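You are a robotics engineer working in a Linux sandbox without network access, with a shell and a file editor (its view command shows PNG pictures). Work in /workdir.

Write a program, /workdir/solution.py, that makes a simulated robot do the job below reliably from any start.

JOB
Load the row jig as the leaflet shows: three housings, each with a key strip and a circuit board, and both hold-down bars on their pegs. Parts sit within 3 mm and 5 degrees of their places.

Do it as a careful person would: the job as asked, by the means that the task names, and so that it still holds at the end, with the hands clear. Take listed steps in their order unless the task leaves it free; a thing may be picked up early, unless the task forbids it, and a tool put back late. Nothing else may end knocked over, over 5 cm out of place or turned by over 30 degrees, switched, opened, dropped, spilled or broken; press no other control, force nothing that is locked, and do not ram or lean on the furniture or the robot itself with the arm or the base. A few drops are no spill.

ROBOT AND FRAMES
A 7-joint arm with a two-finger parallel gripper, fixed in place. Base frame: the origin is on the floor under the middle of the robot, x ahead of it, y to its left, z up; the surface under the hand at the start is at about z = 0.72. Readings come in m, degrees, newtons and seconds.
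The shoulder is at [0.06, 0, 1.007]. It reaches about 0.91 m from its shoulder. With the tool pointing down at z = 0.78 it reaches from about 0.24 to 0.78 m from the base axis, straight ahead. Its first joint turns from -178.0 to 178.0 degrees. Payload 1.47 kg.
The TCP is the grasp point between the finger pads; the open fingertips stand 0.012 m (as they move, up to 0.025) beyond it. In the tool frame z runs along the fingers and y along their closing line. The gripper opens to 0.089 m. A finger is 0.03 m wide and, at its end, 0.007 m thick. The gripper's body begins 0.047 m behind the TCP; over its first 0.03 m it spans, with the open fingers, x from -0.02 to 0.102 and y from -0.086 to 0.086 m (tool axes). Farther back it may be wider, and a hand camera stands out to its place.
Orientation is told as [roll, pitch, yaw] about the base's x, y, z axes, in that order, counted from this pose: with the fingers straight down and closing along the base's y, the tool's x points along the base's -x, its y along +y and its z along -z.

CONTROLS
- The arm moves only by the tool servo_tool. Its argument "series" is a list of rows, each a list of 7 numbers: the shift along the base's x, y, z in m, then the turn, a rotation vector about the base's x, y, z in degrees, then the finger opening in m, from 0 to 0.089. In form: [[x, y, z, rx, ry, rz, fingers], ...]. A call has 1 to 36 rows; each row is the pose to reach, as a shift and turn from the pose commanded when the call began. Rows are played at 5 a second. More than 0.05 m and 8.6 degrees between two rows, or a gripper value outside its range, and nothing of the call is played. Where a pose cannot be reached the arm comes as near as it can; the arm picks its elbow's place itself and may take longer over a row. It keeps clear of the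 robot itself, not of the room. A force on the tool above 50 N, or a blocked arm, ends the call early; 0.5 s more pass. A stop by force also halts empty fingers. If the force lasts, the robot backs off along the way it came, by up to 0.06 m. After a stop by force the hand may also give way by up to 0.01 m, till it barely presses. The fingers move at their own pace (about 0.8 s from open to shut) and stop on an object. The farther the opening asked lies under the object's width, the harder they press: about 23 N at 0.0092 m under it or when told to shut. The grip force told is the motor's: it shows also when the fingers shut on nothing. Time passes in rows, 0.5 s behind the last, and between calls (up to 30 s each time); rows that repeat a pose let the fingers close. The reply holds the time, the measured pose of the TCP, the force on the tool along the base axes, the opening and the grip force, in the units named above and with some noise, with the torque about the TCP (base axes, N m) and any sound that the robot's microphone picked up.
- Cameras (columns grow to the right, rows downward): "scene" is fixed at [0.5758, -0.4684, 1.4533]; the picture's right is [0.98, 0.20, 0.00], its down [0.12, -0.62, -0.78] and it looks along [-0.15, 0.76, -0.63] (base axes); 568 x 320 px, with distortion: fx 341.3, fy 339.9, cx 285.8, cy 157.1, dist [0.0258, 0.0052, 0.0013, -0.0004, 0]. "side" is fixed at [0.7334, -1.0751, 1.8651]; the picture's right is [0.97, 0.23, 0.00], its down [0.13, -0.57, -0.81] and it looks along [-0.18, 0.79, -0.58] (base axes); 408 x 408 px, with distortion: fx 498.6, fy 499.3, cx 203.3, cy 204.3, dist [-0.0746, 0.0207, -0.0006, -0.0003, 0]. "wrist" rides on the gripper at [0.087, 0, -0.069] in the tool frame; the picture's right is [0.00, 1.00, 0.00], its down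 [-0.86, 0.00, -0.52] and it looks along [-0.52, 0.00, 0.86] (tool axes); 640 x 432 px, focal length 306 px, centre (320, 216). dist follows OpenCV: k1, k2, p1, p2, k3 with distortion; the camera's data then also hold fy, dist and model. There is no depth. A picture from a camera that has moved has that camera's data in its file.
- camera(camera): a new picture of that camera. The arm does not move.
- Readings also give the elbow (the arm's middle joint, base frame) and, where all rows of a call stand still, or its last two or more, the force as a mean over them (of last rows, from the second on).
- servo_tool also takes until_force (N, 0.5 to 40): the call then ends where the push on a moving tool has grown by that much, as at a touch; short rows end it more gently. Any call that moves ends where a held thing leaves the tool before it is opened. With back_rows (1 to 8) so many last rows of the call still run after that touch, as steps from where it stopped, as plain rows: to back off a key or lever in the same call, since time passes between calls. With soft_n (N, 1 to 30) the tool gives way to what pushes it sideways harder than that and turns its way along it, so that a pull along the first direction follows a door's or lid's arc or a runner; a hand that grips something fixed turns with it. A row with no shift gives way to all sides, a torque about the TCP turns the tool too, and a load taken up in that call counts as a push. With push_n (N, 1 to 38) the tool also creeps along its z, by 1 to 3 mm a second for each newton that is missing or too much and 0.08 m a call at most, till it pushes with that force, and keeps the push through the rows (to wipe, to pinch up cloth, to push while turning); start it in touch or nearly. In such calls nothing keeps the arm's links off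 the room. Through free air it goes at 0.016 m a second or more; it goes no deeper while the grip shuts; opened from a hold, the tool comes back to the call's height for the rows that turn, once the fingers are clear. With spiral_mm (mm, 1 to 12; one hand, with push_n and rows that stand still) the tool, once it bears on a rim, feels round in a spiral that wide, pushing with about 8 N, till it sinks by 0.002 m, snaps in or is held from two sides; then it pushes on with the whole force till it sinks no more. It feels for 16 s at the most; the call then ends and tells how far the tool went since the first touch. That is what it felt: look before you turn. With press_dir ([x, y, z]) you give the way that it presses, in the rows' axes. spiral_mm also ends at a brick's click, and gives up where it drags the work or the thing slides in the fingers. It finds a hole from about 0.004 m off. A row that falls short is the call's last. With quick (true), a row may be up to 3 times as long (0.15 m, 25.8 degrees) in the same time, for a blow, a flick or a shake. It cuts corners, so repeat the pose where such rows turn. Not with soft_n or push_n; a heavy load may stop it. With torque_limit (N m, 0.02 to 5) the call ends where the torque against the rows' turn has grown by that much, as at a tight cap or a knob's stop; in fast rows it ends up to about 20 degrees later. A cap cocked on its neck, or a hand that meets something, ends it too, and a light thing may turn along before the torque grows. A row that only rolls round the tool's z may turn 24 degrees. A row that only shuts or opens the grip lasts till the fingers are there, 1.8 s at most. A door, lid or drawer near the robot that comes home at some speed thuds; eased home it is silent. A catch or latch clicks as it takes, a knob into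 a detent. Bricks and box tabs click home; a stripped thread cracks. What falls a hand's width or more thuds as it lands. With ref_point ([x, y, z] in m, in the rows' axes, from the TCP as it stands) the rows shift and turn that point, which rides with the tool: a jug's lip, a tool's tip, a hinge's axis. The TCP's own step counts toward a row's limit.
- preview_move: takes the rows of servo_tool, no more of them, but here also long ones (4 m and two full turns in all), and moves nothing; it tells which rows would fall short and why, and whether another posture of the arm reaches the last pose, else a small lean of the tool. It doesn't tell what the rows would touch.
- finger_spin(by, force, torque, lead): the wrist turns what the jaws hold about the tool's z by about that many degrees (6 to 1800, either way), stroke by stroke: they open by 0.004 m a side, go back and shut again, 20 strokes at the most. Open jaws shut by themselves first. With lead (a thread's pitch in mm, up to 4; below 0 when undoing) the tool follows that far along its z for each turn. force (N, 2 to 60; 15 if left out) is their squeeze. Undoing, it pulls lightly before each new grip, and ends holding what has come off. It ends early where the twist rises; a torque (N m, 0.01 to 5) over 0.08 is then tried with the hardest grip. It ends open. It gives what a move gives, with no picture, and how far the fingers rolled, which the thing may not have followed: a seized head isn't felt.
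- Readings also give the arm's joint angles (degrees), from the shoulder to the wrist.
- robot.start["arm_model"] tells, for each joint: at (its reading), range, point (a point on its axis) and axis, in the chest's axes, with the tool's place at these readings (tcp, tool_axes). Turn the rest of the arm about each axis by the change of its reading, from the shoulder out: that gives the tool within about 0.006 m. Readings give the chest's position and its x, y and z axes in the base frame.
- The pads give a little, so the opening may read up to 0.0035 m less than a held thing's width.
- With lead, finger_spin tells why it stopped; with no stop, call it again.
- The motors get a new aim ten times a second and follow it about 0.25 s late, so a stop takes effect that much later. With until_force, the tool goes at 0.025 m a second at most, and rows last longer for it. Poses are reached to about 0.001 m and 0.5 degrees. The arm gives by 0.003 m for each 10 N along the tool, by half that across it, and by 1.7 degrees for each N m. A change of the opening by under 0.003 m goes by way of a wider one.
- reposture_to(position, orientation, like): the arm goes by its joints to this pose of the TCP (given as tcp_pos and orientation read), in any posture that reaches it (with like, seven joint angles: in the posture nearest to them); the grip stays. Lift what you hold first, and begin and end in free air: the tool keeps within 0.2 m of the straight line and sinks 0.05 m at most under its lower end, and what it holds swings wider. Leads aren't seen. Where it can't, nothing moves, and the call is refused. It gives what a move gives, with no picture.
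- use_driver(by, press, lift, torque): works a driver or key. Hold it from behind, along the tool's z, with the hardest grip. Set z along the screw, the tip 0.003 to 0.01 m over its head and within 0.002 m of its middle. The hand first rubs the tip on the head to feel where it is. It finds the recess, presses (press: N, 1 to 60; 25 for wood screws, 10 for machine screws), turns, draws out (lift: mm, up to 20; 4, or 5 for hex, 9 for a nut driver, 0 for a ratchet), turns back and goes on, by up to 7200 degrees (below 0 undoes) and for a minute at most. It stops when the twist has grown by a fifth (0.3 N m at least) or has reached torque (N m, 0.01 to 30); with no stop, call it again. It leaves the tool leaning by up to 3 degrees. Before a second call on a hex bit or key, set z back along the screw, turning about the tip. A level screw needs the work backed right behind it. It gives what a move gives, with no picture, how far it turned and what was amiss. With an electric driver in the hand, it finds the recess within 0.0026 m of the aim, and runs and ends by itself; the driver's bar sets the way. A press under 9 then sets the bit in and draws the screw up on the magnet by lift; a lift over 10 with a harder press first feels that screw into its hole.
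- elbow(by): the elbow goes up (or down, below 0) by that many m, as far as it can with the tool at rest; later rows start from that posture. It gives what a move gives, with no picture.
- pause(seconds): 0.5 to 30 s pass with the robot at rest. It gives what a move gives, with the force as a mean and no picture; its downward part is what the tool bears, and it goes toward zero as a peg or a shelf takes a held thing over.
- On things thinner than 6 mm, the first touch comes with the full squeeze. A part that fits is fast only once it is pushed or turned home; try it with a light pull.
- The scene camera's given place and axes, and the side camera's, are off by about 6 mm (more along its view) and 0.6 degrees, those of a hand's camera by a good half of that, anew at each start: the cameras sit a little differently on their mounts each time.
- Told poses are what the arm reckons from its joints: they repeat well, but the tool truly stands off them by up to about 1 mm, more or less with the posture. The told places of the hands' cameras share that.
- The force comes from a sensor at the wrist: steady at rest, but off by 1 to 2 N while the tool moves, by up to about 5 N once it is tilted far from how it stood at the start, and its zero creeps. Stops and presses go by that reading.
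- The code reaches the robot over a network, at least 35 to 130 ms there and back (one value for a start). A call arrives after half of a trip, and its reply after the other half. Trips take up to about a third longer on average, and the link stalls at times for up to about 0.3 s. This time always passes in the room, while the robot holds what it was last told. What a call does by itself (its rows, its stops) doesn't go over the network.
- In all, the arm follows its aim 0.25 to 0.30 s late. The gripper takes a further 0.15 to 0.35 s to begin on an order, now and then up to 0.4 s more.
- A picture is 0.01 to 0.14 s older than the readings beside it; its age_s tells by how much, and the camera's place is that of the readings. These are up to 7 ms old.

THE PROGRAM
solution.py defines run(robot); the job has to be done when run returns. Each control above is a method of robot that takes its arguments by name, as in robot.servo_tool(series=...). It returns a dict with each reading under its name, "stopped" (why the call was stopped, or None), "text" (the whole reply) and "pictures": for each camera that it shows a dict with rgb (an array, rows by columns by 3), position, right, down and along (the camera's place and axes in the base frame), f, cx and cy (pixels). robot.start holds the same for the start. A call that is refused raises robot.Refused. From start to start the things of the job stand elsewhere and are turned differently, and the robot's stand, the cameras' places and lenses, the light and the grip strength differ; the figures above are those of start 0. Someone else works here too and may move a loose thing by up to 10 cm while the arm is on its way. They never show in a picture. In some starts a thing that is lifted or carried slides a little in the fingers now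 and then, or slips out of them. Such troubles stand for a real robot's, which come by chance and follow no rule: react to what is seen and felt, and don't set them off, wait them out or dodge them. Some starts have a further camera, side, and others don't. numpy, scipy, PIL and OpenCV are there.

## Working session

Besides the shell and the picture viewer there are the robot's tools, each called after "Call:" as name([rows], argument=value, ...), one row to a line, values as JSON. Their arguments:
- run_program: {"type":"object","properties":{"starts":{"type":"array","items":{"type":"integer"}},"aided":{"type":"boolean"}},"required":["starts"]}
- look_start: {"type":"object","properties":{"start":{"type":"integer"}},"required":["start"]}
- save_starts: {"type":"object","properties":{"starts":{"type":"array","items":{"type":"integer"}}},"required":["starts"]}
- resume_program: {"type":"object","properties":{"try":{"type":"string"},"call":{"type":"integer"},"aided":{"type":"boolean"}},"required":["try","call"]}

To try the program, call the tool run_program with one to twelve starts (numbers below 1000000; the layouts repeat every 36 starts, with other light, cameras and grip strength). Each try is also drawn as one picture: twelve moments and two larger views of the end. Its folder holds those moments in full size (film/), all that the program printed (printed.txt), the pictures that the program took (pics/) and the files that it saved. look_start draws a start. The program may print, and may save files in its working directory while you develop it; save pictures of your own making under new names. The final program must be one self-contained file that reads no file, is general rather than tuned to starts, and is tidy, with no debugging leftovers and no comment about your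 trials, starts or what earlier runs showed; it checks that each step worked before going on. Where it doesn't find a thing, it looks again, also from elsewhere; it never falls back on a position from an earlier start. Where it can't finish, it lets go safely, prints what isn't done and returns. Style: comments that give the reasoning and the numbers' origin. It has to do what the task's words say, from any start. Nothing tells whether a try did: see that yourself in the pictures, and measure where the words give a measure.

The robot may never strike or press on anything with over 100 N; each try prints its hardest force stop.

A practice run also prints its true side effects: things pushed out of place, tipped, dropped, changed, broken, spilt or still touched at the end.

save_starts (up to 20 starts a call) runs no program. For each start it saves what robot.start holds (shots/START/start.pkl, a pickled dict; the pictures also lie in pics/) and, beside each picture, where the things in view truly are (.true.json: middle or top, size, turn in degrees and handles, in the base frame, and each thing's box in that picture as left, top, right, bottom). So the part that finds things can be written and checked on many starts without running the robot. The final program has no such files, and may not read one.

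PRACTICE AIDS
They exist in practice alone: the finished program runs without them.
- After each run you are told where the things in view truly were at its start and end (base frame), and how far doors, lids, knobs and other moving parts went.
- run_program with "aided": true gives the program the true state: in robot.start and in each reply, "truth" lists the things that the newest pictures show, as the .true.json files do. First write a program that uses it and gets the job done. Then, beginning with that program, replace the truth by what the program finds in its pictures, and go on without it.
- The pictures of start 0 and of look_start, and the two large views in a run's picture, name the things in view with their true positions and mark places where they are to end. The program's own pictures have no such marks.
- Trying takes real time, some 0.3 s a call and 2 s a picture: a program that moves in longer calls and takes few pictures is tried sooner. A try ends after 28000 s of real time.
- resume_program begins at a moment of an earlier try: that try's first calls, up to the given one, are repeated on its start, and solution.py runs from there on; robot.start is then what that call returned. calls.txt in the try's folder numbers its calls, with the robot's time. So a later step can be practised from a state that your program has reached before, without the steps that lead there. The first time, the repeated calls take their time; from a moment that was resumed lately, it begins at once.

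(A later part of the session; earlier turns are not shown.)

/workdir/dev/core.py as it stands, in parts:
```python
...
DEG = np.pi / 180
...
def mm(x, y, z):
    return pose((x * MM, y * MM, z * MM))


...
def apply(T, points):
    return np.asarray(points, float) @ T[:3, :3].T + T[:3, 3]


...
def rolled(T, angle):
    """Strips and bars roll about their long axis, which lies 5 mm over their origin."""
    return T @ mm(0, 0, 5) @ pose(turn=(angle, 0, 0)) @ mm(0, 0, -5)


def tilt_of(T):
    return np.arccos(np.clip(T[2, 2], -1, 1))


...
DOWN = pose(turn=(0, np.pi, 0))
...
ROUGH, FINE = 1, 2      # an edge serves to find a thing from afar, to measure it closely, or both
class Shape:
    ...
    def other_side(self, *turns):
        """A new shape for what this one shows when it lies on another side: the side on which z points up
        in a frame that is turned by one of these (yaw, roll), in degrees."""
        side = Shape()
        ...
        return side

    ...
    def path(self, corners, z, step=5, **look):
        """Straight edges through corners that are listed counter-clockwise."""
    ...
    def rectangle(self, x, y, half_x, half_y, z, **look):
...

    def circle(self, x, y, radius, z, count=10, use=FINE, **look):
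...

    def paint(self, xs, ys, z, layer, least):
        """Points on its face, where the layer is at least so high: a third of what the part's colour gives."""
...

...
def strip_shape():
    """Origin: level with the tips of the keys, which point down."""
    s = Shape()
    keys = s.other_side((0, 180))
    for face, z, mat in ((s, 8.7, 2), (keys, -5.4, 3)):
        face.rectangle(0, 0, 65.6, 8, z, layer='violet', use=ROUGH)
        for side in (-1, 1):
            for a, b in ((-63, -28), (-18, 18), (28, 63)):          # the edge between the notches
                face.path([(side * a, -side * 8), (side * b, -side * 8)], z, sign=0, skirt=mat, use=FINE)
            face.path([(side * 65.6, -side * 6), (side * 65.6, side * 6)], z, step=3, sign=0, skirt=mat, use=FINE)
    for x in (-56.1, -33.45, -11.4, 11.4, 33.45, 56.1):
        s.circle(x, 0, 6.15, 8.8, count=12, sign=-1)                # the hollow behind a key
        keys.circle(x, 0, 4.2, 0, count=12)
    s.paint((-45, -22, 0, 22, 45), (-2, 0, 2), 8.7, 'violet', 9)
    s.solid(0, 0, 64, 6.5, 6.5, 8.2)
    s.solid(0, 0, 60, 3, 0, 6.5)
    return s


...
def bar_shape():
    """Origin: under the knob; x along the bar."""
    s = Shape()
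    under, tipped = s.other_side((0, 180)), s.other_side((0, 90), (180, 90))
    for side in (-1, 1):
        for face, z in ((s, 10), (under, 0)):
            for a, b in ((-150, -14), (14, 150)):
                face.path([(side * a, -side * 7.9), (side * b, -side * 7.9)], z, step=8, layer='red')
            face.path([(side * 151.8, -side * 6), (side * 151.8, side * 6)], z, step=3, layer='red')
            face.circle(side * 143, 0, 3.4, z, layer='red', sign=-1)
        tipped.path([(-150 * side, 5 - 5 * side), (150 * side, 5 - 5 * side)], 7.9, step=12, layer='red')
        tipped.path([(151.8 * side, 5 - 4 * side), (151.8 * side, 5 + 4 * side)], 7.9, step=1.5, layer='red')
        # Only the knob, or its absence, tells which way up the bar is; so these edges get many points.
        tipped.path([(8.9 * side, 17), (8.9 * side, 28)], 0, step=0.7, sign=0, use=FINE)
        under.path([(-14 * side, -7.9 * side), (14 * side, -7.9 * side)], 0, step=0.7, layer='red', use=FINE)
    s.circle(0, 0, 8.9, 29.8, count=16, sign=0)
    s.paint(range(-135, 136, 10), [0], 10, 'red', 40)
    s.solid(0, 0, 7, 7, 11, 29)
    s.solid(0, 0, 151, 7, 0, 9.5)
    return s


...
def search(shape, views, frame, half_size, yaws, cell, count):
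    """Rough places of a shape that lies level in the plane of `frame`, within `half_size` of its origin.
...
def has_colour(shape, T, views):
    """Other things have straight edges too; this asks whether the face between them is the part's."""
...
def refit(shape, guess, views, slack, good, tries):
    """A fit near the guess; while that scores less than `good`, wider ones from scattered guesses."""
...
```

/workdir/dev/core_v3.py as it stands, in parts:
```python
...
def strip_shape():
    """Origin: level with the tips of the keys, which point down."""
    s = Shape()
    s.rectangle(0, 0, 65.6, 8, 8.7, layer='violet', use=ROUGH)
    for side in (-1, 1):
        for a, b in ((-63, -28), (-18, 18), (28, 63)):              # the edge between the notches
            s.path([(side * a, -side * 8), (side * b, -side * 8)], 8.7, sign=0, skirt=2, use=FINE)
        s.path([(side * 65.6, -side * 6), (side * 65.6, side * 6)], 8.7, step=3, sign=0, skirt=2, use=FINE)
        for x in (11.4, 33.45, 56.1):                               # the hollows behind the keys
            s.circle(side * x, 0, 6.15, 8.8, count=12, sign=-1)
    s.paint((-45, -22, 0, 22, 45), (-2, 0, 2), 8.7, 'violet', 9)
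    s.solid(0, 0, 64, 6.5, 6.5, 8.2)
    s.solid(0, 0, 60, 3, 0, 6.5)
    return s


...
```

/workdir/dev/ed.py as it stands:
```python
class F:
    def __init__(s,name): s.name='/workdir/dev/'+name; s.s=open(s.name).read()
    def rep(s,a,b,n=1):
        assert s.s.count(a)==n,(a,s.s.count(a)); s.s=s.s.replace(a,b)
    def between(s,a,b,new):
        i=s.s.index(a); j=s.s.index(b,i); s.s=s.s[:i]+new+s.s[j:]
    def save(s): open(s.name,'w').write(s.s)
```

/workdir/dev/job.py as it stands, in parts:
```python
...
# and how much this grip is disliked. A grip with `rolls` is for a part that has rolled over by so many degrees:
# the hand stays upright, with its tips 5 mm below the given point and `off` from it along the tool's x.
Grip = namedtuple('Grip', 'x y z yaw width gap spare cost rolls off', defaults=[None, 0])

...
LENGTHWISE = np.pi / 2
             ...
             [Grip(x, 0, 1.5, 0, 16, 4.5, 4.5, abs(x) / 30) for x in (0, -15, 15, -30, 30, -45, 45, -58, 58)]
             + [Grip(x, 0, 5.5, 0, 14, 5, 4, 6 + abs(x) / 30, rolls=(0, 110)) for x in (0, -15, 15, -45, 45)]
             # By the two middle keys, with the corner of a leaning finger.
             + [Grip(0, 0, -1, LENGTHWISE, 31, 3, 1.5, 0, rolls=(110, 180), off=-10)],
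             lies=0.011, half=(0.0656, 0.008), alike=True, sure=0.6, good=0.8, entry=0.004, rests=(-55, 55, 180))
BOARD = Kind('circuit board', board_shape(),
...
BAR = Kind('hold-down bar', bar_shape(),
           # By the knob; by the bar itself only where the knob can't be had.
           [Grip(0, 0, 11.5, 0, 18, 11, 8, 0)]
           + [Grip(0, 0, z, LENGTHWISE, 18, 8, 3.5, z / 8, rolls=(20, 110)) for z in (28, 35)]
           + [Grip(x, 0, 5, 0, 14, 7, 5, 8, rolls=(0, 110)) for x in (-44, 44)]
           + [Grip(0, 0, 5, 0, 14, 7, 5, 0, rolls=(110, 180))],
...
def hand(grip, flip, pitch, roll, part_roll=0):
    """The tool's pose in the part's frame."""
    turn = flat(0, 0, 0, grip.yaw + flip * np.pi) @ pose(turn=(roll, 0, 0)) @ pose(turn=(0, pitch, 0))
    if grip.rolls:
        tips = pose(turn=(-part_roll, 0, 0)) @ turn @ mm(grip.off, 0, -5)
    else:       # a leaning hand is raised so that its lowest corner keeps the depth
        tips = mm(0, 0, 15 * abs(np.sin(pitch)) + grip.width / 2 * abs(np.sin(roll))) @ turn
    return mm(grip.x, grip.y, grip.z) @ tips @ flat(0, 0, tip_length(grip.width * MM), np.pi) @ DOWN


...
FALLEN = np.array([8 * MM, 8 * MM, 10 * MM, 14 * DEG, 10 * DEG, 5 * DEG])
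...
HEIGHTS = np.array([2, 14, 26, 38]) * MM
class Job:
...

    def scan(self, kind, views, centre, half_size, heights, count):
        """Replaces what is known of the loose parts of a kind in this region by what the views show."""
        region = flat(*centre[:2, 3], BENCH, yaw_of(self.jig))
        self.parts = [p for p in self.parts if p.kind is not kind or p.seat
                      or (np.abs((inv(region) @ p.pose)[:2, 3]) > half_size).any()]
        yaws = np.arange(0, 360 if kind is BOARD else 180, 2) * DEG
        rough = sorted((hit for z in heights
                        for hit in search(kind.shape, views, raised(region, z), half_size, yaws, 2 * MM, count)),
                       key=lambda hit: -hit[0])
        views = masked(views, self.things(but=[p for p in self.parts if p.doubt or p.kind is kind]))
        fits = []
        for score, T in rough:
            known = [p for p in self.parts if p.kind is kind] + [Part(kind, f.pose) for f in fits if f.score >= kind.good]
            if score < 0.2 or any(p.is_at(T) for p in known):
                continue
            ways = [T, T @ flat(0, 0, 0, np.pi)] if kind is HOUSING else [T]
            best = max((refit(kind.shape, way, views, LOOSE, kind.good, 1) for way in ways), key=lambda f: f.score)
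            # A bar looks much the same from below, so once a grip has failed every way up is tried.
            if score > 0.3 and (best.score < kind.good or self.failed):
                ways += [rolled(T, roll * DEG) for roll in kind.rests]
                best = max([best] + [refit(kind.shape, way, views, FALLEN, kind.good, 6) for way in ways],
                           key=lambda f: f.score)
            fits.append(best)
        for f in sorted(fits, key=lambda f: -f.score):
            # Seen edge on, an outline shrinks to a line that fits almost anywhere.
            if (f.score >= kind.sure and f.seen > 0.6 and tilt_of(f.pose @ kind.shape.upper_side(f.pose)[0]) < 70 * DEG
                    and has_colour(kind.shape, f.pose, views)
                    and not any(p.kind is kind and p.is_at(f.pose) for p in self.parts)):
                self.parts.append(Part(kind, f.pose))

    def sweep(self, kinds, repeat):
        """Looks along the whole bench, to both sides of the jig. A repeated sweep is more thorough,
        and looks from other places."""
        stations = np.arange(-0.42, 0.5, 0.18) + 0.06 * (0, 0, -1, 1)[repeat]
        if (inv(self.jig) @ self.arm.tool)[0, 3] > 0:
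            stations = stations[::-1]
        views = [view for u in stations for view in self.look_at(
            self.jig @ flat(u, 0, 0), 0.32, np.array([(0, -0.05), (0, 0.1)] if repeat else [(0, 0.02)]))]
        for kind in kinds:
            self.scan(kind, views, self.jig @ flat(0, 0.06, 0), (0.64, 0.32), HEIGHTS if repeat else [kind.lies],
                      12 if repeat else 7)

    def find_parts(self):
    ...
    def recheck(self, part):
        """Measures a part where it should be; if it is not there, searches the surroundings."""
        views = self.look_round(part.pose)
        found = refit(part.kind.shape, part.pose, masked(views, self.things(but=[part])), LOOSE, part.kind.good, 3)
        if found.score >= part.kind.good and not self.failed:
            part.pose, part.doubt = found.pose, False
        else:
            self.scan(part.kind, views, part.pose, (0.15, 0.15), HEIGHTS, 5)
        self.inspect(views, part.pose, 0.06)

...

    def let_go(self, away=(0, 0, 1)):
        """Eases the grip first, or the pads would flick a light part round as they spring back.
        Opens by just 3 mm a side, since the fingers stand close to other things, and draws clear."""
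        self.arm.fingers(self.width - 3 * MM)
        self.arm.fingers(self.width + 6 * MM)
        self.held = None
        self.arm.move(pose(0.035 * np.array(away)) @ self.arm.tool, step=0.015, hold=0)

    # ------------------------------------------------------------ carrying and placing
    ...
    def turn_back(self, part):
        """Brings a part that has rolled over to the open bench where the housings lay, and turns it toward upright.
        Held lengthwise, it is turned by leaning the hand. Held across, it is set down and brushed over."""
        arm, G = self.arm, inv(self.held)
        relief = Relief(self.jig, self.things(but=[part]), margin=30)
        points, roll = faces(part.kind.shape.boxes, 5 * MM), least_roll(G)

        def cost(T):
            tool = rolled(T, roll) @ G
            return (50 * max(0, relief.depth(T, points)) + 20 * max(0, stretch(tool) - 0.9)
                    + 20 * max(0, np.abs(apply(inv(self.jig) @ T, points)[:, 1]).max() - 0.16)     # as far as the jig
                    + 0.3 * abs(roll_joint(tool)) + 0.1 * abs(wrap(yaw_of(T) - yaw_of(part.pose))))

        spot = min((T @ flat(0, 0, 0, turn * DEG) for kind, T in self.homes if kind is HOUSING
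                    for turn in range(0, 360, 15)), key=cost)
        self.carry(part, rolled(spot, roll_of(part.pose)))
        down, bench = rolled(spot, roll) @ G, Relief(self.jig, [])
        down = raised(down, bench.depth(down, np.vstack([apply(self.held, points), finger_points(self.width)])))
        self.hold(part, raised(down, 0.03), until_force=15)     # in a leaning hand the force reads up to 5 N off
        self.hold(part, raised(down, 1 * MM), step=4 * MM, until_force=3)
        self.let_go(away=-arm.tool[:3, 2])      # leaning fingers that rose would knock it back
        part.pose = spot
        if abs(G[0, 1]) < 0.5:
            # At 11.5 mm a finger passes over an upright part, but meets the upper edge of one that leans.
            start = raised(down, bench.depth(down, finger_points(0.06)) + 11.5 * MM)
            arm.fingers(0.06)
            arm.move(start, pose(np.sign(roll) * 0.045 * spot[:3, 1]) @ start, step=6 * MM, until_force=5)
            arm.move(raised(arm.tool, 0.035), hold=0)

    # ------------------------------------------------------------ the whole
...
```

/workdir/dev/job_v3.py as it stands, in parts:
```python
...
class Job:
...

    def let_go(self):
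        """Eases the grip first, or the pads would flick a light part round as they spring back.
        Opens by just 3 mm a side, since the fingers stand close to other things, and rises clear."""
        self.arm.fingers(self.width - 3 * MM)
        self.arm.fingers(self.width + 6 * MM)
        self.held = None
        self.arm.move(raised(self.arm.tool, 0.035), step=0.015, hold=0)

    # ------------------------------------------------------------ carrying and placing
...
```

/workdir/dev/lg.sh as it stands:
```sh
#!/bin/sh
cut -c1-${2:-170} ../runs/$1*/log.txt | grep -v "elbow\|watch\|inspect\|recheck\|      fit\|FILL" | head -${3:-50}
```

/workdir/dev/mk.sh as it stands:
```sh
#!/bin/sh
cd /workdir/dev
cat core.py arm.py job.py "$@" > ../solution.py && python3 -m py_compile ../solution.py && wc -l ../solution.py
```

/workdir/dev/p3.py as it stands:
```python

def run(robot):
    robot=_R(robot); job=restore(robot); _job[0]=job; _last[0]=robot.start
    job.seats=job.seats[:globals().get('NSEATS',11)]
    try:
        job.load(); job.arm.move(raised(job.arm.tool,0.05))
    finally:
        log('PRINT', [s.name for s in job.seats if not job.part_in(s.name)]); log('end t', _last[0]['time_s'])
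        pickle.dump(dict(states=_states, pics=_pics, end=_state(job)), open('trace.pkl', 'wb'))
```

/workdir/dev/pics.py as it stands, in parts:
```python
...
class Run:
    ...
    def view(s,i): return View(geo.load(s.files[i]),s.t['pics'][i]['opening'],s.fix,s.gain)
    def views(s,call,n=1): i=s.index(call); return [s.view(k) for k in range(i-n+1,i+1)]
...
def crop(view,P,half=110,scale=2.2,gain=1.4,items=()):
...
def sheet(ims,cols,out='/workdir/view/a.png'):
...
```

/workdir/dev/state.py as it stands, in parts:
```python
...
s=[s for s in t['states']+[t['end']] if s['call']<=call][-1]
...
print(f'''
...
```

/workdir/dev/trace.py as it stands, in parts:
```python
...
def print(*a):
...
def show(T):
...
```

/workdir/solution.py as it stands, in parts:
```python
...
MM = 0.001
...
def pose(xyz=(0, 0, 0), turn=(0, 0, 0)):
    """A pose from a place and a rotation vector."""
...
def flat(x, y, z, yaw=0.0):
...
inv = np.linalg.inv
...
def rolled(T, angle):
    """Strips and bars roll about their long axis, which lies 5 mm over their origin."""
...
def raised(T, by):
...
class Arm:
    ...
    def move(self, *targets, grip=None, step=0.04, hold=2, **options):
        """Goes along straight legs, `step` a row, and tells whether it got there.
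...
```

```bash
cd /workdir/dev; ./lg.sh 040 170 80; python3 - <<'E'
from pics import *
r=Run('040*'); print(r.calls[-16:])
ims=[]
for i,c in enumerate(r.calls):
    v=r.view(i)
    if tilt_of(v.tool@DOWN)>45*DEG:
        im=crop(v,apply(v.tool,(0,0,0.028)),half=80,scale=2.4,gain=1.5); cv2.putText(im,str(c),(5,15),0,0.5,(0,255,255),1); ims.append(im)
sheet(ims,4)
E
```

```text
[0] sweep True
[25]   scan key strip cpu 32.6 ['(239.2 -105.5 24.6 179.1 -0.1 -0.4)', '(605.5 -72.6 11.9 66.8 2.3 87.4)']
[25]   grip (239.2 -105.5 24.6 179.1 -0.1 -0.4) (0, 0, -1) L (110, 180) 0.0 -0.8 -23.0 180.0 29.2 90.0 short 0.0 stretch 0.580
[32]   TURN from 179 to -101 g 0.0316
[37] BEFORE score 0.52 (-322.1 12.7 23.6 -102.0 -1.2 43.4) exp (-321.6 12.4 22.8 -100.8 -0.1 43.7)
[43]     turned (-325.4 14.7 -0.4 0.1 0.2 43.7) [54.8, 35.0, -14.4, 154.5, -6.7, -59.4, 9.4]
[47]     swing J [52.8, 17.9, -33.8, 85.3, -149.3, -74.1, 103.8]
[53]   scan key strip cpu 3.1 ['(605.5 -72.6 11.9 66.8 2.3 87.4)', '(-331.0 22.4 8.0 -177.6 -0.4 43.3)']
[53]   grip (-331.0 22.4 8.0 -177.6 -0.4 43.3) (0, 0, -1) L (110, 180) -0.0 1.7 -22.9 -180.0 22.5 90.0 short 0.0 stretch 0.840
[59]   TURN from -178 to -108 g 0.0316
[63] BEFORE score 0.52 (-322.6 12.0 23.4 -112.3 -0.6 43.8) exp (-322.3 11.9 22.2 -107.6 0.1 43.4)
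[67] PRINT ['back key strip']
[67] end t 926.1
[18, 20, 22, 25, 27, 37, 39, 41, 43, 46, 51, 53, 55, 63, 65, 67]
```

View /workdir/view/a.png

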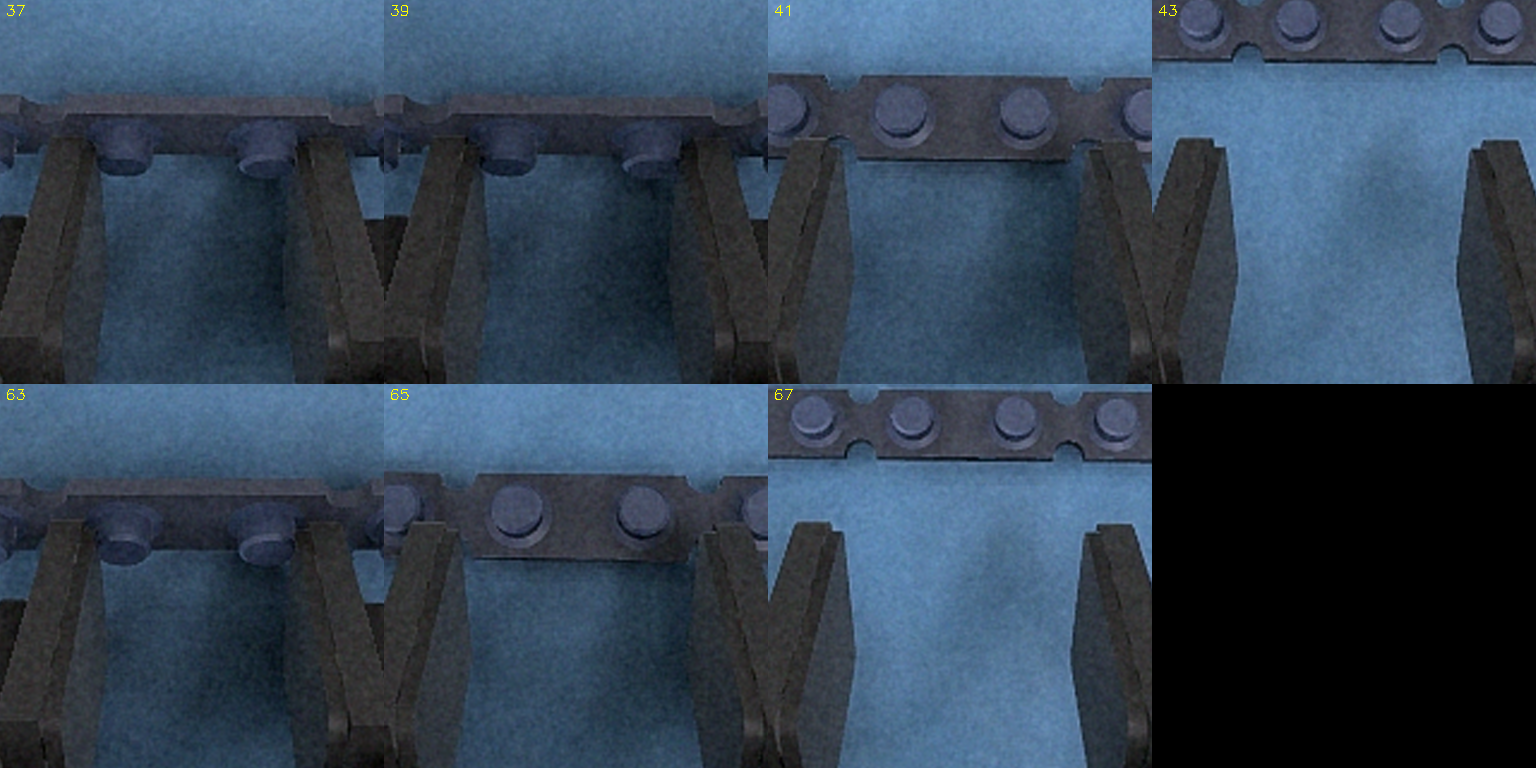

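```bash
cd /workdir/dev; python3 - <<'E'
from ed import F
f=F('job.py')
f.rep('''    def let_go(self, away=(0, 0, 1)):''','''    def let_go(self):''')
f.rep('and draws clear."""','and rises clear."""')
f.rep('''        self.arm.move(pose(0.035 * np.array(away)) @ self.arm.tool, step=0.015, hold=0)
''','''        self.arm.move(raised(self.arm.tool, 0.035), step=0.015, hold=0)
''')
f.rep('''        self.let_go(away=-arm.tool[:3, 2])      # leaning fingers that rose would knock it back
        part.pose = spot
''','''        part.pose = spot
        if abs(roll) > 90 * DEG:
            # It only gets as far as onto its edge. Let go as the hand draws back, it tips the way it is moving.
            self.held = None
            arm.move(pose(-0.06 * arm.tool[:3, 2] * (1, 1, 0.3)) @ arm.tool, grip=self.width + 6 * MM)
            return
        self.let_go()
''')
f.rep('''    def scan(self, kind, views, centre, half_size, heights, count):
        """Replaces what is known of the loose parts of a kind in this region by what the views show."""''','''    def scan(self, kind, views, centre, half_size, fallen, count):
        """Replaces what is known of the loose parts of a kind in this region by what the views show.
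        Parts that may have `fallen` are also looked for at other heights and on their other sides."""''')
f.rep("for z in heights\n","for z in (HEIGHTS if fallen else [kind.lies])\n")
f.rep("if score > 0.3 and (best.score < kind.good or self.failed):\n                ways += [rolled(T, roll * DEG) for roll in kind.rests]",
      "if score > 0.3 and (best.score < kind.good or self.failed):\n                ways += [rolled(T, roll * DEG) for roll in kind.rests if fallen]")
f.rep('''            self.scan(kind, views, self.jig @ flat(0, 0.06, 0), (0.64, 0.32), HEIGHTS if repeat else [kind.lies],
                      12 if repeat else 7)
''','''            # No part is moved or falls as far as 0.2 m beyond where its kind lay; there, edges are those of cartons.
            far = max((abs((inv(self.jig) @ T)[0, 3]) + 0.2 for k, T in self.homes if k is kind), default=0.64)
            self.scan(kind, views, self.jig @ flat(0, 0.06, 0), (min(far, 0.64), 0.32), repeat > 0, 12 if repeat else 7)
''')
f.rep("self.scan(part.kind, views, part.pose, (0.15, 0.15), HEIGHTS, 5)","self.scan(part.kind, views, part.pose, (0.15, 0.15), True, 5)")
f.save()
E
./mk.sh trace.py st.py p3.py; echo "NSEATS=6" >> ../solution.py
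```

```text
1442 ../solution.py
```

Call:
resume_program(try="031_start56", call=461)

```text
start 56: the program ran to its end; ended at 1472 s after 341 calls; force stops 0; side effects: none; picture: runs/041_start56/film.png
truly, at the start (base frame, m): control panel housing middle [0.327, 0.351, 0.735], turned -86.0 degrees; rubber key strip middle [0.525, -0.23, 0.735], turned -89.0 degrees; display circuit board middle [0.313, -0.231, 0.738], turned -91.0 degrees; control panel housing middle [0.446, 0.355, 0.735], turned -91.0 degrees; rubber key strip middle [0.559, -0.232, 0.735], turned -91.0 degrees; display circuit board middle [0.391, -0.231, 0.738], turned -89.0 degrees; control panel housing middle [0.559, 0.34, 0.735], turned -89.0 degrees; rubber key strip middle [0.592, -0.234, 0.735], turned -90.0 degrees; display circuit board middle [0.469, -0.231, 0.738], turned -91.0 degrees; hold-down bar middle [0.44, -0.366, 0.735], turned -98.0 degrees; hold-down bar middle [0.467, -0.45, 0.735], turned -83.0 degrees; foam parts rest middle [0.44, -0.232, 0.727], turned -90.0 degrees
truly, at the end (base frame, m): control panel housing middle [0.343, 0.029, 0.745], turned -90.0 degrees; rubber key strip middle [0.453, 0.031, 0.737], turned -90.0 degrees; display circuit board middle [0.312, -0.231, 0.738], turned -92.0 degrees; control panel housing middle [0.432, 0.03, 0.745], turned -90.0 degrees; rubber key strip middle [0.434, 0.342, 0.724], turned -47.0 degrees; display circuit board middle [0.391, -0.231, 0.738], turned -89.0 degrees; control panel housing middle [0.519, 0.03, 0.745], turned -90.0 degrees; rubber key strip middle [0.365, 0.029, 0.737], turned -90.0 degrees; display circuit board middle [0.469, -0.231, 0.738], turned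 -91.0 degrees; hold-down bar middle [0.44, -0.366, 0.735], turned -98.0 degrees; hold-down bar middle [0.467, -0.45, 0.735], turned -83.0 degrees; leaflet middle [0.716, 0.097, 0.853], turned -90.0 degrees
truly, parts that move: mailer left inner wall turns from 90 (shut) to 0 (open) degrees: 0 at the start, 0 to 0 on the way, 0 at the end; mailer left wall top turns from 90 (shut) to 0 (open) degrees: 0 at the start, 0 to 0 on the way, 0 at the end
```

```bash
cd /workdir/dev; ./lg.sh 041 130 80 | grep -v "swing\|turned\|grip"
```

```text
[0] sweep True
[25]   scan key strip cpu 27.6 ['(239.1 -105.6 24.2 179.2 -0.2 -0.2)']
[29]     STOP stopped in row 6: the force on the tool changed by as much as was aske F [-0.2, 0.0, 0.6] g 0.0369 J [-11.8, 17.5, -
[31]   TURN from 179 to -101 g 0.0316
[47]   scan key strip cpu 3.1 ['(-317.7 7.9 7.7 -178.4 -0.5 43.0)']
[51]     STOP stopped in row 6: the force on the tool changed by as much as was aske F [-1.0, 0.0, 2.0] g 0.0372 J [42.1, 40.2, 0.
[53]   TURN from -178 to -109 g 0.0316
[67]   scan key strip cpu 3.1 ['(-316.1 3.6 8.5 -178.5 -0.2 42.4)']
[73]   TURN from -179 to -109 g 0.0316
[87]   scan key strip cpu 3.2 ['(-323.5 13.5 8.7 -178.1 -0.5 43.9)']
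[93]   TURN from -178 to -109 g 0.0316
[107]   scan key strip cpu 3.4 ['(-313.8 3.3 8.5 -179.0 -0.5 43.4)']
[113]   TURN from -179 to -109 g 0.0316
[127]   scan key strip cpu 3.1 ['(-320.3 9.7 8.4 -178.3 -0.3 43.6)']
[133]   TURN from -178 to -109 g 0.0316
[147]   scan key strip cpu 3.0 ['(-308.1 -3.2 7.9 -179.8 -0.3 43.3)']
[153]   TURN from -180 to -110 g 0.0316
[167]   scan key strip cpu 3.2 ['(-320.7 9.6 8.3 -178.1 -0.3 43.2)']
[173]   TURN from -178 to -109 g 0.0316
[187]   scan key strip cpu 3.1 ['(-312.1 2.3 8.0 -178.9 -0.4 42.6)']
[191]     STOP stopped in row 6: the force on the tool changed by as much as was aske F [-0.4, -0.2, 1.9] g 0.0372 J [42.2, 38.8, 
[193]   TURN from -179 to -109 g 0.0316
[207]   scan key strip cpu 3.0 ['(-309.2 -1.1 8.2 -179.5 -0.4 41.8)']
[213]   TURN from -179 to -110 g 0.0316
[227]   scan key strip cpu 3.4 ['(-319.8 8.7 8.3 -178.1 -0.4 43.8)']
[233]   TURN from -178 to -109 g 0.0316
[247]   scan key strip cpu 3.3 ['(-316.6 6.4 8.7 -178.0 -0.4 43.4)']
[253]   TURN from -178 to -108 g 0.0316
[267]   scan key strip cpu 3.3 ['(-319.6 9.1 8.6 -178.4 -0.4 44.1)']
[271]     STOP stopped in row 6: the force on the tool changed by as much as was aske F [-0.5, 0.0, 2.1] g 0.0372 J [42.4, 40.3, 0
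[273]   TURN from -178 to -109 g 0.0316
[289]   scan key strip cpu 3.6 ['(-310.2 -0.8 8.6 -178.2 -0.4 42.3)']
[295]   TURN from -178 to -109 g 0.0316
[310]   scan key strip cpu 3.3 ['(-310.4 0.1 8.3 -179.0 -0.4 42.7)']
[316]   TURN from -179 to -109 g 0.0316
```

```bash
cd /workdir/dev; cp job.py job_v4.py; cp core.py core_v4.py; python3 - <<'E'
from ed import F
f=F('job.py')
f.between('''        if abs(roll) > 90 * DEG:''','''        self.let_go()
        if abs(G''','')
f.rep('''rolls=(0, 110)) for x in (0, -15, 15, -45, 45)]
             # By the two middle keys, with the corner of a leaning finger.
             + [Grip(0, 0, -1, LENGTHWISE, 31, 3, 1.5, 0, rolls=(110, 180), off=-10)],''','''rolls=(0, 110)) for x in (0, -15, 15, -45, 45)],''')
f.rep('rests=(-55, 55, 180))','rests=(-55, 55))')
f.rep("# the hand stays upright, with its tips 5 mm below the given point and `off` from it along the tool's x.","# the hand then stays upright, with its tips 5 mm below the given point.")
f.rep("cost rolls off', defaults=[None, 0])","cost rolls', defaults=[None])")
f.rep("mm(grip.off, 0, -5)","mm(0, 0, -5)")
f.save()
f=F('core.py')
f.between('''    keys = s.other_side((0, 180))''','''    s.paint((-45''','''    s.rectangle(0, 0, 65.6, 8, 8.7, layer='violet', use=ROUGH)
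    for side in (-1, 1):
        for a, b in ((-63, -28), (-18, 18), (28, 63)):              # the edge between the notches
            s.path([(side * a, -side * 8), (side * b, -side * 8)], 8.7, sign=0, skirt=2, use=FINE)
        s.path([(side * 65.6, -side * 6), (side * 65.6, side * 6)], 8.7, step=3, sign=0, skirt=2, use=FINE)
    for x in (-56.1, -33.45, -11.4, 11.4, 33.45, 56.1):
        s.circle(x, 0, 6.15, 8.8, count=12, sign=-1)                # the hollow behind a key
''')
f.save()
E
diff <(sed -n '/^def strip_shape/,/^def board_shape/p' core_v3.py) <(sed -n '/^def strip_shape/,/^def board_shape/p' core.py)
python3 state.py 032_start51 9999 > st.py; ./mk.sh trace.py st.py p3.py; tail -1 ../runs/032_start51/calls.txt
```

```text
9,10c9,10
<         for x in (11.4, 33.45, 56.1):                               # the hollows behind the keys
<             s.circle(side * x, 0, 6.15, 8.8, count=12, sign=-1)
---
>     for x in (-56.1, -33.45, -11.4, 11.4, 33.45, 56.1):
>         s.circle(x, 0, 6.15, 8.8, count=12, sign=-1)                # the hollow behind a key
1433 ../solution.py
856 1339.0 s servo_tool
```

Call:
resume_program(try="032_start51", call=856)

```text
start 51: the program ran to its end; ended at 1807 s after 182 calls; force stops 0; side effects: none; picture: runs/042_start51/film.png
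truly, at the start (base frame, m): control panel housing middle [0.044, 0.481, 0.735], turned 143.0 degrees; rubber key strip middle [0.597, 0.199, 0.735], turned -47.0 degrees; display circuit board middle [0.44, 0.056, 0.738], turned -49.0 degrees; control panel housing middle [0.13, 0.547, 0.735], turned -47.0 degrees; rubber key strip middle [0.624, 0.22, 0.735], turned -48.0 degrees; display circuit board middle [0.498, 0.108, 0.738], turned -47.0 degrees; control panel housing middle [0.306, 0.705, 0.735], turned 42.0 degrees; rubber key strip middle [0.65, 0.241, 0.735], turned -48.0 degrees; display circuit board middle [0.556, 0.16, 0.738], turned -49.0 degrees; hold-down bar middle [0.648, 0.085, 0.735], turned -44.0 degrees; hold-down bar middle [0.735, -0.026, 0.735], turned 131.0 degrees; leaflet middle [0.565, 0.536, 0.853], turned -45.0 degrees
truly, at the end (base frame, m): control panel housing middle [0.354, 0.325, 0.745], turned -45.0 degrees; display circuit board middle [0.291, 0.266, 0.747], turned -45.0 degrees; control panel housing middle [0.291, 0.264, 0.745], turned -45.0 degrees; display circuit board middle [0.418, 0.391, 0.747], turned -45.0 degrees; control panel housing middle [0.417, 0.388, 0.745], turned -45.0 degrees; display circuit board middle [0.356, 0.327, 0.747], turned -45.0 degrees; hold-down bar middle [0.303, 0.38, 0.751], turned 135.0 degrees; hold-down bar middle [0.288, 0.392, 0.765], turned 135.0 degrees; leaflet middle [0.565, 0.536, 0.853], turned -45.0 degrees; foam parts rest middle [0.536, 0.141, 0.727], turned -48.0 degrees
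```

```bash
cd /workdir/dev; ./lg.sh 042 150 60 | grep -v "swing"
```

```text
[10]   grip (-72.2 2.0 35.5 34.1 -0.1 89.5) (0, 0, 11.5)   0.0 0.0 36.5 0.0 -0.0 180.0 short 1.7 stretch 0.567
[16] PRINT right hold-down bar: the fingers did not close on it
[23]   scan hold-down bar cpu 13.6 ['(-66.7 -10.2 43.6 -146.2 -0.1 89.5)']
[23]   grip (-66.7 -10.2 43.6 -146.2 -0.1 89.5) (0, 0, 5)  (110, 180) 0.0 -11.1 -11.6 -146.1 0.0 -180.0 short 5.0 stretch 0.558
[26]     STOP stopped in row 2: the force on the tool changed by as much as was aske F [0.0, 0.0, 0.6] g 0.0284 J [35.0, 10.2, 21.8, 135.4, -6.6, 35.1
[26] PRINT right hold-down bar: the hand does not get to it
[33]   scan hold-down bar cpu 11.5 ['(-66.6 1.6 43.1 -145.8 -0.2 89.5)']
[33]   grip (-66.6 1.6 43.1 -145.8 -0.2 89.5) (0, 0, 5)  (110, 180) 0.0 -9.7 -12.4 -150.8 0.0 -180.0 short 5.0 stretch 0.568
[36]     STOP stopped in row 2: the force on the tool changed by as much as was aske F [0.5, 0.1, 0.4] g 0.0281 J [30.9, 12.0, 23.8, 134.1, 0.3, 33.7,
[36] PRINT right hold-down bar: the hand does not get to it
[43]   scan hold-down bar cpu 13.7 ['(-66.6 1.8 43.3 -145.0 -0.1 89.6)']
[43]   grip (-66.6 1.8 43.3 -145.0 -0.1 89.6) (0, 0, 5)  (110, 180) 3.5 -11.3 -11.1 -144.5 8.2 -174.2 short 5.0 stretch 0.648
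[47]     STOP stopped in row 2: the force on the tool changed by as much as was aske F [0.2, -0.5, 1.2] g 0.0281 J [27.5, 20.0, 29.4, 121.6, -9.6, 51.
[47] PRINT right hold-down bar: the hand does not get to it
[55]   scan hold-down bar cpu 16.3 ['(-66.6 -9.9 43.9 -145.8 0.1 89.6)']
[55]   grip (-66.6 -9.9 43.9 -145.8 0.1 89.6) (0, 0, 5)  (110, 180) -3.5 -11.1 -11.2 -145.3 -8.3 174.3 short 5.0 stretch 0.491
[59]     STOP stopped in row 2: the force on the tool changed by as much as was aske F [0.0, 0.3, -0.2] g 0.0281 J [32.9, 6.4, 23.6, 144.1, -13.2, 20.
[59] PRINT right hold-down bar: the hand does not get to it
[67]   scan hold-down bar cpu 12.5 ['(-66.6 1.8 43.6 -146.3 -0.1 89.5)']
[67]   grip (-66.6 1.8 43.6 -146.3 -0.1 89.5) (0, 0, 5)  (110, 180) 0.0 -11.1 -11.6 -146.3 0.0 -180.0 short 5.0 stretch 0.576
[71]     STOP stopped in row 2: the force on the tool changed by as much as was aske F [0.6, -0.1, 0.7] g 0.0277 J [26.7, 13.3, 29.9, 132.4, -11.2, 36
[71] PRINT right hold-down bar: the hand does not get to it
[79]   scan hold-down bar cpu 15.0 ['(-66.6 1.9 43.5 -145.7 -0.1 89.5)']
[79]   grip (-66.6 1.9 43.5 -145.7 -0.1 89.5) (0, 0, 5)  (110, 180) 3.5 -9.6 -12.1 -150.3 8.7 -175.1 short 5.0 stretch 0.642
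[83]     STOP stopped in row 2: the force on the tool changed by as much as was aske F [0.3, -0.2, 0.3] g 0.0284 J [23.3, 19.9, 31.4, 123.0, -4.8, 49.
[83] PRINT right hold-down bar: the hand does not get to it
[93]   scan hold-down bar cpu 14.0 ['(-66.5 2.4 43.8 -148.7 0.2 89.6)']
[93]   grip (-66.5 2.4 43.8 -148.7 0.2 89.6) (0, 0, 5)  (110, 180) 6.8 -9.8 -11.0 -147.1 17.0 -169.3 short 5.0 stretch 0.725
[97]     STOP stopped in row 2: the force on the tool changed by as much as was aske F [0.7, 0.2, -0.1] g 0.0284 J [23.9, 30.4, 34.6, 109.0, -13.2, 66
[97] PRINT right hold-down bar: the hand does not get to it
[105]   scan hold-down bar cpu 13.2 ['(-66.7 1.6 43.4 -146.2 -0.2 89.6)']
[105]   grip (-66.7 1.6 43.4 -146.2 -0.2 89.6) (0, 0, 5)  (110, 180) 0.0 -12.5 -10.5 -141.1 0.0 -180.0 short 5.0 stretch 0.584
[108]     STOP stopped in row 2: the force on the tool changed by as much as was aske F [0.4, 0.2, 0.7] g 0.0284 J [35.8, 12.8, 22.9, 131.3, -15.6, 38
[108] PRINT right hold-down bar: the hand does not get to it
[115]   scan hold-down bar cpu 12.7 ['(-66.8 -10.3 43.6 -145.7 -0.2 89.5)']
[115]   grip (-66.8 -10.3 43.6 -145.7 -0.2 89.5) (0, 0, 5)  (110, 180) -6.8 -10.6 -10.5 -144.0 -16.4 168.4 short 5.0 stretch 0.428
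[118]     STOP stopped in row 2: the force on the tool changed by as much as was aske F [0.2, -0.8, 1.2] g 0.0281 J [40.0, 4.7, 12.5, 150.9, -38.6, 5.
[118] PRINT right hold-down bar: the hand does not get to it
[125]   scan hold-down bar cpu 11.1 ['(-66.6 2.0 43.5 -147.1 0.0 89.5)']
[125]   grip (-66.6 2.0 43.5 -147.1 0.0 89.5) (0, 0, 5)  (110, 180) -3.5 -9.2 -12.4 -151.7 -8.8 175.3 short 5.0 stretch 0.501
[129]     STOP stopped in row 2: the force on the tool changed by as much as was aske F [-0.1, -0.4, 0.0] g 0.0284 J [30.2, 7.7, 25.1, 143.4, -0.1, 18
[129] PRINT right hold-down bar: the hand does not get to it
[138]   scan hold-down bar cpu 13.8 ['(-66.7 1.4 43.7 -146.0 -0.2 89.5)']
[138]   grip (-66.7 1.4 43.7 -146.0 -0.2 89.5) (0, 0, 5)  (110, 180) 0.0 -9.7 -12.5 -151.0 0.0 -180.0 short 5.0 stretch 0.568
[141]     STOP stopped in row 2: the force on the tool changed by as much as was aske F [0.5, -0.1, 1.0] g 0.0277 J [56.1, 11.4, -1.3, 133.3, 9.4, 35.
[141] PRINT right hold-down bar: the hand does not get to it
[148]   scan hold-down bar cpu 13.2 ['(-66.7 -10.2 43.6 -145.2 -0.1 89.5)']
[148]   grip (-66.7 -10.2 43.6 -145.2 -0.1 89.5) (0, 0, 5)  (110, 180) -10.0 -9.9 -9.2 -141.2 -24.2 161.8 short 5.0 stretch 0.382
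[151]     STOP stopped in row 2: the force on the tool changed by as much as was aske F [0.6, -0.6, 0.3] g 0.0277 J [48.4, 7.1, 0.6, 143.7, -111.2, 2.
[151] PRINT right hold-down bar: the hand does not get to it
[158]   scan hold-down bar cpu 11.1 ['(-66.6 1.9 43.7 -145.8 -0.0 89.5)']
[158]   grip (-66.6 1.9 43.7 -145.8 -0.0 89.5) (0, 0, 5)  (110, 180) 3.5 -11.0 -11.3 -145.4 8.3 -174.3 short 5.0 stretch 0.649
[161]     STOP stopped in row 2: the force on the tool changed by as much as was aske F [0.4, -0.2, 0.2] g 0.0281 J [47.5, 17.7, 8.5, 121.8, -0.8, 50.
[161] PRINT right hold-down bar: the hand does not get to it
[168]   scan hold-down bar cpu 13.2 ['(-66.6 1.9 43.7 -145.7 -0.0 89.5)']
[168]   grip (-66.6 1.9 43.7 -145.7 -0.0 89.5) (0, 0, 5)  (110, 180) 6.8 -9.2 -11.4 -149.1 17.3 -169.9 short 5.0 stretch 0.717
[171]     STOP stopped in row 2: the force on the tool changed by as much as was aske F [0.8, -0.4, -0.2] g 0.0281 J [43.9, 25.0, 9.8, 111.1, 3.8, 63.
[171] PRINT right hold-down bar: the hand does not get to it
[178]   scan hold-down bar cpu 12.8 ['(-66.3 2.3 43.8 -148.2 0.2 89.6)']
```

```bash
cd /workdir/dev; python3 - <<'E'
from ed import F
f=F('job.py')
f.rep("8, rolls=(0, 110)) for x in (-44, 44)]","8, rolls=(0, 180)) for x in (-44, 44)]")
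f.save()
E
./mk.sh trace.py st.py p3.py
```

```text
1433 ../solution.py
```

Call:
resume_program(try="032_start51", call=856)

```text
start 51: the program ran to its end; ended at 1655 s after 160 calls; force stops 0; side effects: none; picture: runs/043_start51/film.png
truly, at the start (base frame, m): control panel housing middle [0.044, 0.481, 0.735], turned 143.0 degrees; rubber key strip middle [0.597, 0.199, 0.735], turned -47.0 degrees; display circuit board middle [0.44, 0.056, 0.738], turned -49.0 degrees; control panel housing middle [0.13, 0.547, 0.735], turned -47.0 degrees; rubber key strip middle [0.624, 0.22, 0.735], turned -48.0 degrees; display circuit board middle [0.498, 0.108, 0.738], turned -47.0 degrees; control panel housing middle [0.306, 0.705, 0.735], turned 42.0 degrees; rubber key strip middle [0.65, 0.241, 0.735], turned -48.0 degrees; display circuit board middle [0.556, 0.16, 0.738], turned -49.0 degrees; hold-down bar middle [0.648, 0.085, 0.735], turned -44.0 degrees; hold-down bar middle [0.735, -0.026, 0.735], turned 131.0 degrees; leaflet middle [0.565, 0.536, 0.853], turned -45.0 degrees
truly, at the end (base frame, m): control panel housing middle [0.354, 0.325, 0.745], turned -45.0 degrees; display circuit board middle [0.291, 0.267, 0.747], turned -45.0 degrees; control panel housing middle [0.291, 0.264, 0.745], turned -45.0 degrees; display circuit board middle [0.418, 0.391, 0.747], turned -45.0 degrees; control panel housing middle [0.417, 0.388, 0.745], turned -45.0 degrees; rubber key strip middle [0.432, 0.403, 0.737], turned -45.0 degrees; display circuit board middle [0.356, 0.327, 0.747], turned -45.0 degrees; hold-down bar middle [0.419, 0.259, 0.765], turned -45.0 degrees; hold-down bar middle [0.287, 0.392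, 0.765], turned 135.0 degrees; foam parts rest middle [0.536, 0.141, 0.727], turned -48.0 degrees; leaflet middle [0.565, 0.536, 0.853], turned -45.0 degrees
truly, parts that move: mailer left inner wall turns from 90 (shut) to 0 (open) degrees: 0 at the start, 0 to 0 on the way, 0 at the end; mailer left wall top turns from 90 (shut) to 0 (open) degrees: 0 at the start, 0 to 0 on the way, 0 at the end; mailer left outer wall turns from 90 (shut) to 0 (open) degrees: 0 at the start, 0 to 0 on the way, 0 at the end; mailer left front ear turns from 90 (shut) to 0 (open) degrees: -0 at the start, -0 to -0 on the way, -0 at the end; mailer left back ear turns from 90 (shut) to 0 (open) degrees: 0 at the start, 0 to 0 on the way, 0 at the end; mailer left lid wing turns from 90 (shut) to 0 (open) degrees: 0 at the start, 0 to 0 on the way, 0 at the end
```

```bash
cd /workdir/dev; ./lg.sh 043 130 40 | grep -v "swing"
```

```text
[10]   grip (-72.3 1.6 35.7 34.3 -0.2 89.5) (0, 0, 11.5)   0.0 0.0 36.5 0.0 -0.0 180.0 short 1.6 stretch 0.566
[16] PRINT right hold-down bar: the fingers did not close on it
[23]   scan hold-down bar cpu 13.8 ['(-66.7 -9.8 43.7 -146.3 0.1 89.5)']
[23]   grip (-66.7 -9.8 43.7 -146.3 0.1 89.5) (-44, 0, 5)  (0, 180) -44.0 -9.6 -12.5 -151.3 0.0 -180.0 short 4.1 stretch 0.486
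[29]   TURN from -146 to -146 g 0.0172
[32]     STOP stopped in row 9: the force on the tool changed by as much as was aske F [0.1, 0.3, -2.3] g 0.0165 J [64.6, 25.3, 17
[38]     turned (-314.9 -2.0 -0.1 0.3 0.0 118.0) [58.9, 22.2, 18.0, 121.2, -2.2, 37.3, 4.5]
[46]   scan hold-down bar cpu 5.5 []
[46] sweep True
[73]   scan hold-down bar cpu 73.2 []
[73] sweep True
[99]   scan hold-down bar cpu 81.0 ['(-294.7 16.7 7.7 -85.5 -0.0 104.5)']
[99]   grip (-294.7 16.7 7.7 -85.5 -0.0 104.5) (0, 0, 28) L (20, 110) 0.0 -19.9 29.6 -0.0 85.5 -90.0 short 0.0 stretch 0.753
[105]   TURN from -86 to -36 g 0.0182
[111]     turned (-314.9 -2.0 -0.1 0.1 0.2 43.0) [63.9, 32.2, 16.7, 142.5, -2.5, -42.3, -11.2]
[121]   grip (-312.8 -3.4 -0.3 0.1 -0.1 43.1) (0, 0, 11.5)   0.0 0.0 36.5 0.0 -0.0 180.0 short 0.0 stretch 0.728
[134]   put True 0.1 0.2 -0.3 0.2 -0.0 -0.1
[146] DONE right hold-down bar -0.6 0.1 -1.0 -0.0 0.0 -0.0
[159] DONE front circuit board -1.9 -0.3 -0.1 -0.0 -0.1 0.1
[160] PRINT []
[160] end t 1654.5
```

```bash
cd /workdir/dev; grep -h "DONE.*board" ../runs/02[5-9]*/log.txt ../runs/030*/log.txt | awk '{print $6,$7,$8,$11}' | python3 -c "
import sys,numpy as np
a=np.loadtxt(sys.stdin); print(len(a)); print(np.percentile(a,[0,5,25,50,75,95,100],axis=0).round(1)); print(np.sort(np.hypot(a[:,0],a[:,1]))[-10:].round(1))"
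for k in housing strip bar; do grep -h "DONE.*$k" ../runs/030*/log.txt | awk '{print $(NF-5),$(NF-4),$(NF-3),$NF}' | python3 -c "
import sys,numpy as np
a=np.loadtxt(sys.stdin); print('$k',len(a)); print(np.percentile(a,[0,50,100],axis=0).round(1))"; done
python3 - <<'E'
from pics import *
r=Run('043*')
for call,n in ((46,3),(73,12),(99,12)):
    vs=r.views(call,n)
    region=r.J@flat(-0.3,0,0)
    for z in HEIGHTS[:2]:
        hits=search(BAR.shape,vs,raised(region,z),(0.15,0.15),np.arange(0,180,2)*DEG,2*MM,3)
        print(call,z,[(round(float(s),2),show(inv(r.J)@T)[[0,1,5]].tolist()) for s,T in hits])
    s,T=hits[0]
    for roll in (0,-90,90,180):
        f=refit(BAR.shape,rolled(T,roll*DEG),vs,FALLEN,0.8,6); print('  ',roll,'%.2f %.2f'%(f.score,f.seen),show(inv(r.J)@f.pose),has_colour(BAR.shape,f.pose,vs))
E
```

```text
67
[[-1.7 -1.1 -0.5 -0.9]
 [-1.3 -1.1 -0.4 -0.5]
 [-0.5 -0.7 -0.2 -0.1]
 [ 0.  -0.5  0.   0. ]
 [ 0.3  0.2  0.1  0.3]
 [ 0.7  0.8  0.4  0.8]
 [ 1.   1.   0.6  1. ]]
[1.1 1.2 1.2 1.3 1.3 1.4 1.5 1.7 1.8 1.8]
housing 30
[[-1.  -1.2 -0.8 -0.2]
 [ 0.2  0.4 -0.3  0. ]
 [ 0.8  0.9  0.   0.4]]
strip 30
[[-0.5 -0.4 -1.3 -0.6]
 [ 0.1  0.4 -0.5 -0. ]
 [ 0.7  1.2  0.4  0.4]]
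bar 20
[[-0.8 -0.9 -1.  -0.1]
 [ 0.1 -0.1 -0.7  0. ]
 [ 0.7  0.3 -0.4  0.2]]
46 0.002 [(0.76, [-298.0, 14.0, 104.0]), (0.36, [-254.0, -134.0, 108.0]), (0.34, [-260.0, -150.0, 102.0])]
46 0.014 [(0.7, [-300.0, 14.0, 104.0]), (0.34, [-256.0, -134.0, 108.0]), (0.32, [-266.0, -138.0, 102.0])]
   0 0.42 2.74 [-302.5   14.6    5.9   31.6    0.1  104.5] True
   -90 0.87 2.83 [-294.3   16.7    8.7  -88.7    0.1  104.5] False
   90 0.63 2.83 [-304.2   14.2    9.1   92.8    0.1  104.5] True
   180 0.58 2.82 [-300.3   13.1   20.7 -151.     0.   104.5] False
73 0.002 [(0.78, [-298.0, 14.0, 104.0]), (0.37, [-260.0, -136.0, 104.0]), (0.33, [-248.0, -146.0, 110.0])]
73 0.014 [(0.72, [-300.0, 16.0, 104.0]), (0.33, [-260.0, -134.0, 106.0]), (0.28, [-266.0, -148.0, 100.0])]
   0 0.50 3.41 [-304.    14.     9.3   22.1   -0.1  104.5] True
   -90 0.91 3.62 [-294.7   16.4    7.4  -84.8   -0.   104.5] False
   90 0.62 3.63 [-304.    14.1    8.    92.5    0.   104.5] True
   180 0.58 3.66 [-301.1   13.7   13.6  166.9   -0.1  104.5] True
99 0.002 [(0.81, [-300.0, 16.0, 104.0]), (0.37, [-258.0, -136.0, 106.0]), (0.34, [-264.0, -150.0, 100.0])]
99 0.014 [(0.58, [-296.0, 16.0, 104.0]), (0.36, [-288.0, 18.0, 104.0]), (0.28, [-258.0, -136.0, 104.0])]
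   0 0.62 4.61 [-294.9   16.6    9.   -14.9   -0.   104.5] True
   -90 0.89 5.13 [-294.8   16.9    7.7  -85.4   -0.   104.5] True
   90 0.59 5.13 [-304.5   14.2    8.6   95.6   -0.   104.5] False
   180 0.78 5.12 [-297.5   15.9   18.6  166.9   -0.   104.5] False
```

```bash
cd /workdir/dev; python3 - <<'E'
from ed import F
f=F('core.py')
f.rep("    s.paint(range(-135, 136, 10), [0], 10, 'red', 40)\n","    s.paint(range(-135, 136, 10), [0], 5, 'red', 40)                # on its axis, to serve for every side\n")
f.save()
E
python3 state.py 031_start54 9999 > st.py; ./mk.sh trace.py st.py p3.py; echo "NSEATS=6" >> ../solution.py; tail -1 ../runs/031_start54/calls.txt
```

```text
1433 ../solution.py
695 1191.0 s servo_tool
```

Call:
resume_program(try="031_start54", call=695)

```text
start 54: the program ran to its end; ended at 1476 s after 161 calls; force stops 0; side effects: none; picture: runs/044_start54/film.png
truly, at the start (base frame, m): control panel housing middle [0.084, 0.505, 0.735], turned -42.0 degrees; rubber key strip middle [0.627, 0.236, 0.735], turned -46.0 degrees; display circuit board middle [0.474, 0.089, 0.738], turned -47.0 degrees; control panel housing middle [0.154, 0.579, 0.735], turned -44.0 degrees; rubber key strip middle [0.653, 0.257, 0.735], turned -47.0 degrees; display circuit board middle [0.53, 0.142, 0.738], turned -45.0 degrees; control panel housing middle [0.26, 0.703, 0.735], turned -28.0 degrees; rubber key strip middle [0.678, 0.279, 0.735], turned -46.0 degrees; display circuit board middle [0.587, 0.196, 0.738], turned -47.0 degrees; hold-down bar middle [0.661, 0.087, 0.735], turned -43.0 degrees; hold-down bar middle [0.754, -0.004, 0.735], turned 124.0 degrees
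truly, at the end (base frame, m): control panel housing middle [0.328, 0.299, 0.745], turned -45.0 degrees; rubber key strip middle [0.343, 0.314, 0.737], turned -45.0 degrees; display circuit board middle [0.474, 0.089, 0.738], turned -47.0 degrees; control panel housing middle [0.389, 0.361, 0.745], turned -45.0 degrees; rubber key strip middle [0.466, 0.439, 0.737], turned 135.0 degrees; display circuit board middle [0.53, 0.142, 0.738], turned -45.0 degrees; control panel housing middle [0.452, 0.424, 0.745], turned -45.0 degrees; rubber key strip middle [0.403, 0.376, 0.737], turned -45.0 degrees; display circuit board middle [0.586, 0.196, 0.738], turned -47.0 degrees; hold-down bar middle [0.661, 0.087, 0.735], turned -43.0 degrees; hold-down bar middle [0.754, -0.004, 0.735], turned 124.0 degrees; leaflet middle [0.628, 0.54, 0.853], turned -45.0 degrees; foam parts rest middle [0.567, 0.176, 0.727], turned -46.0 degrees
```

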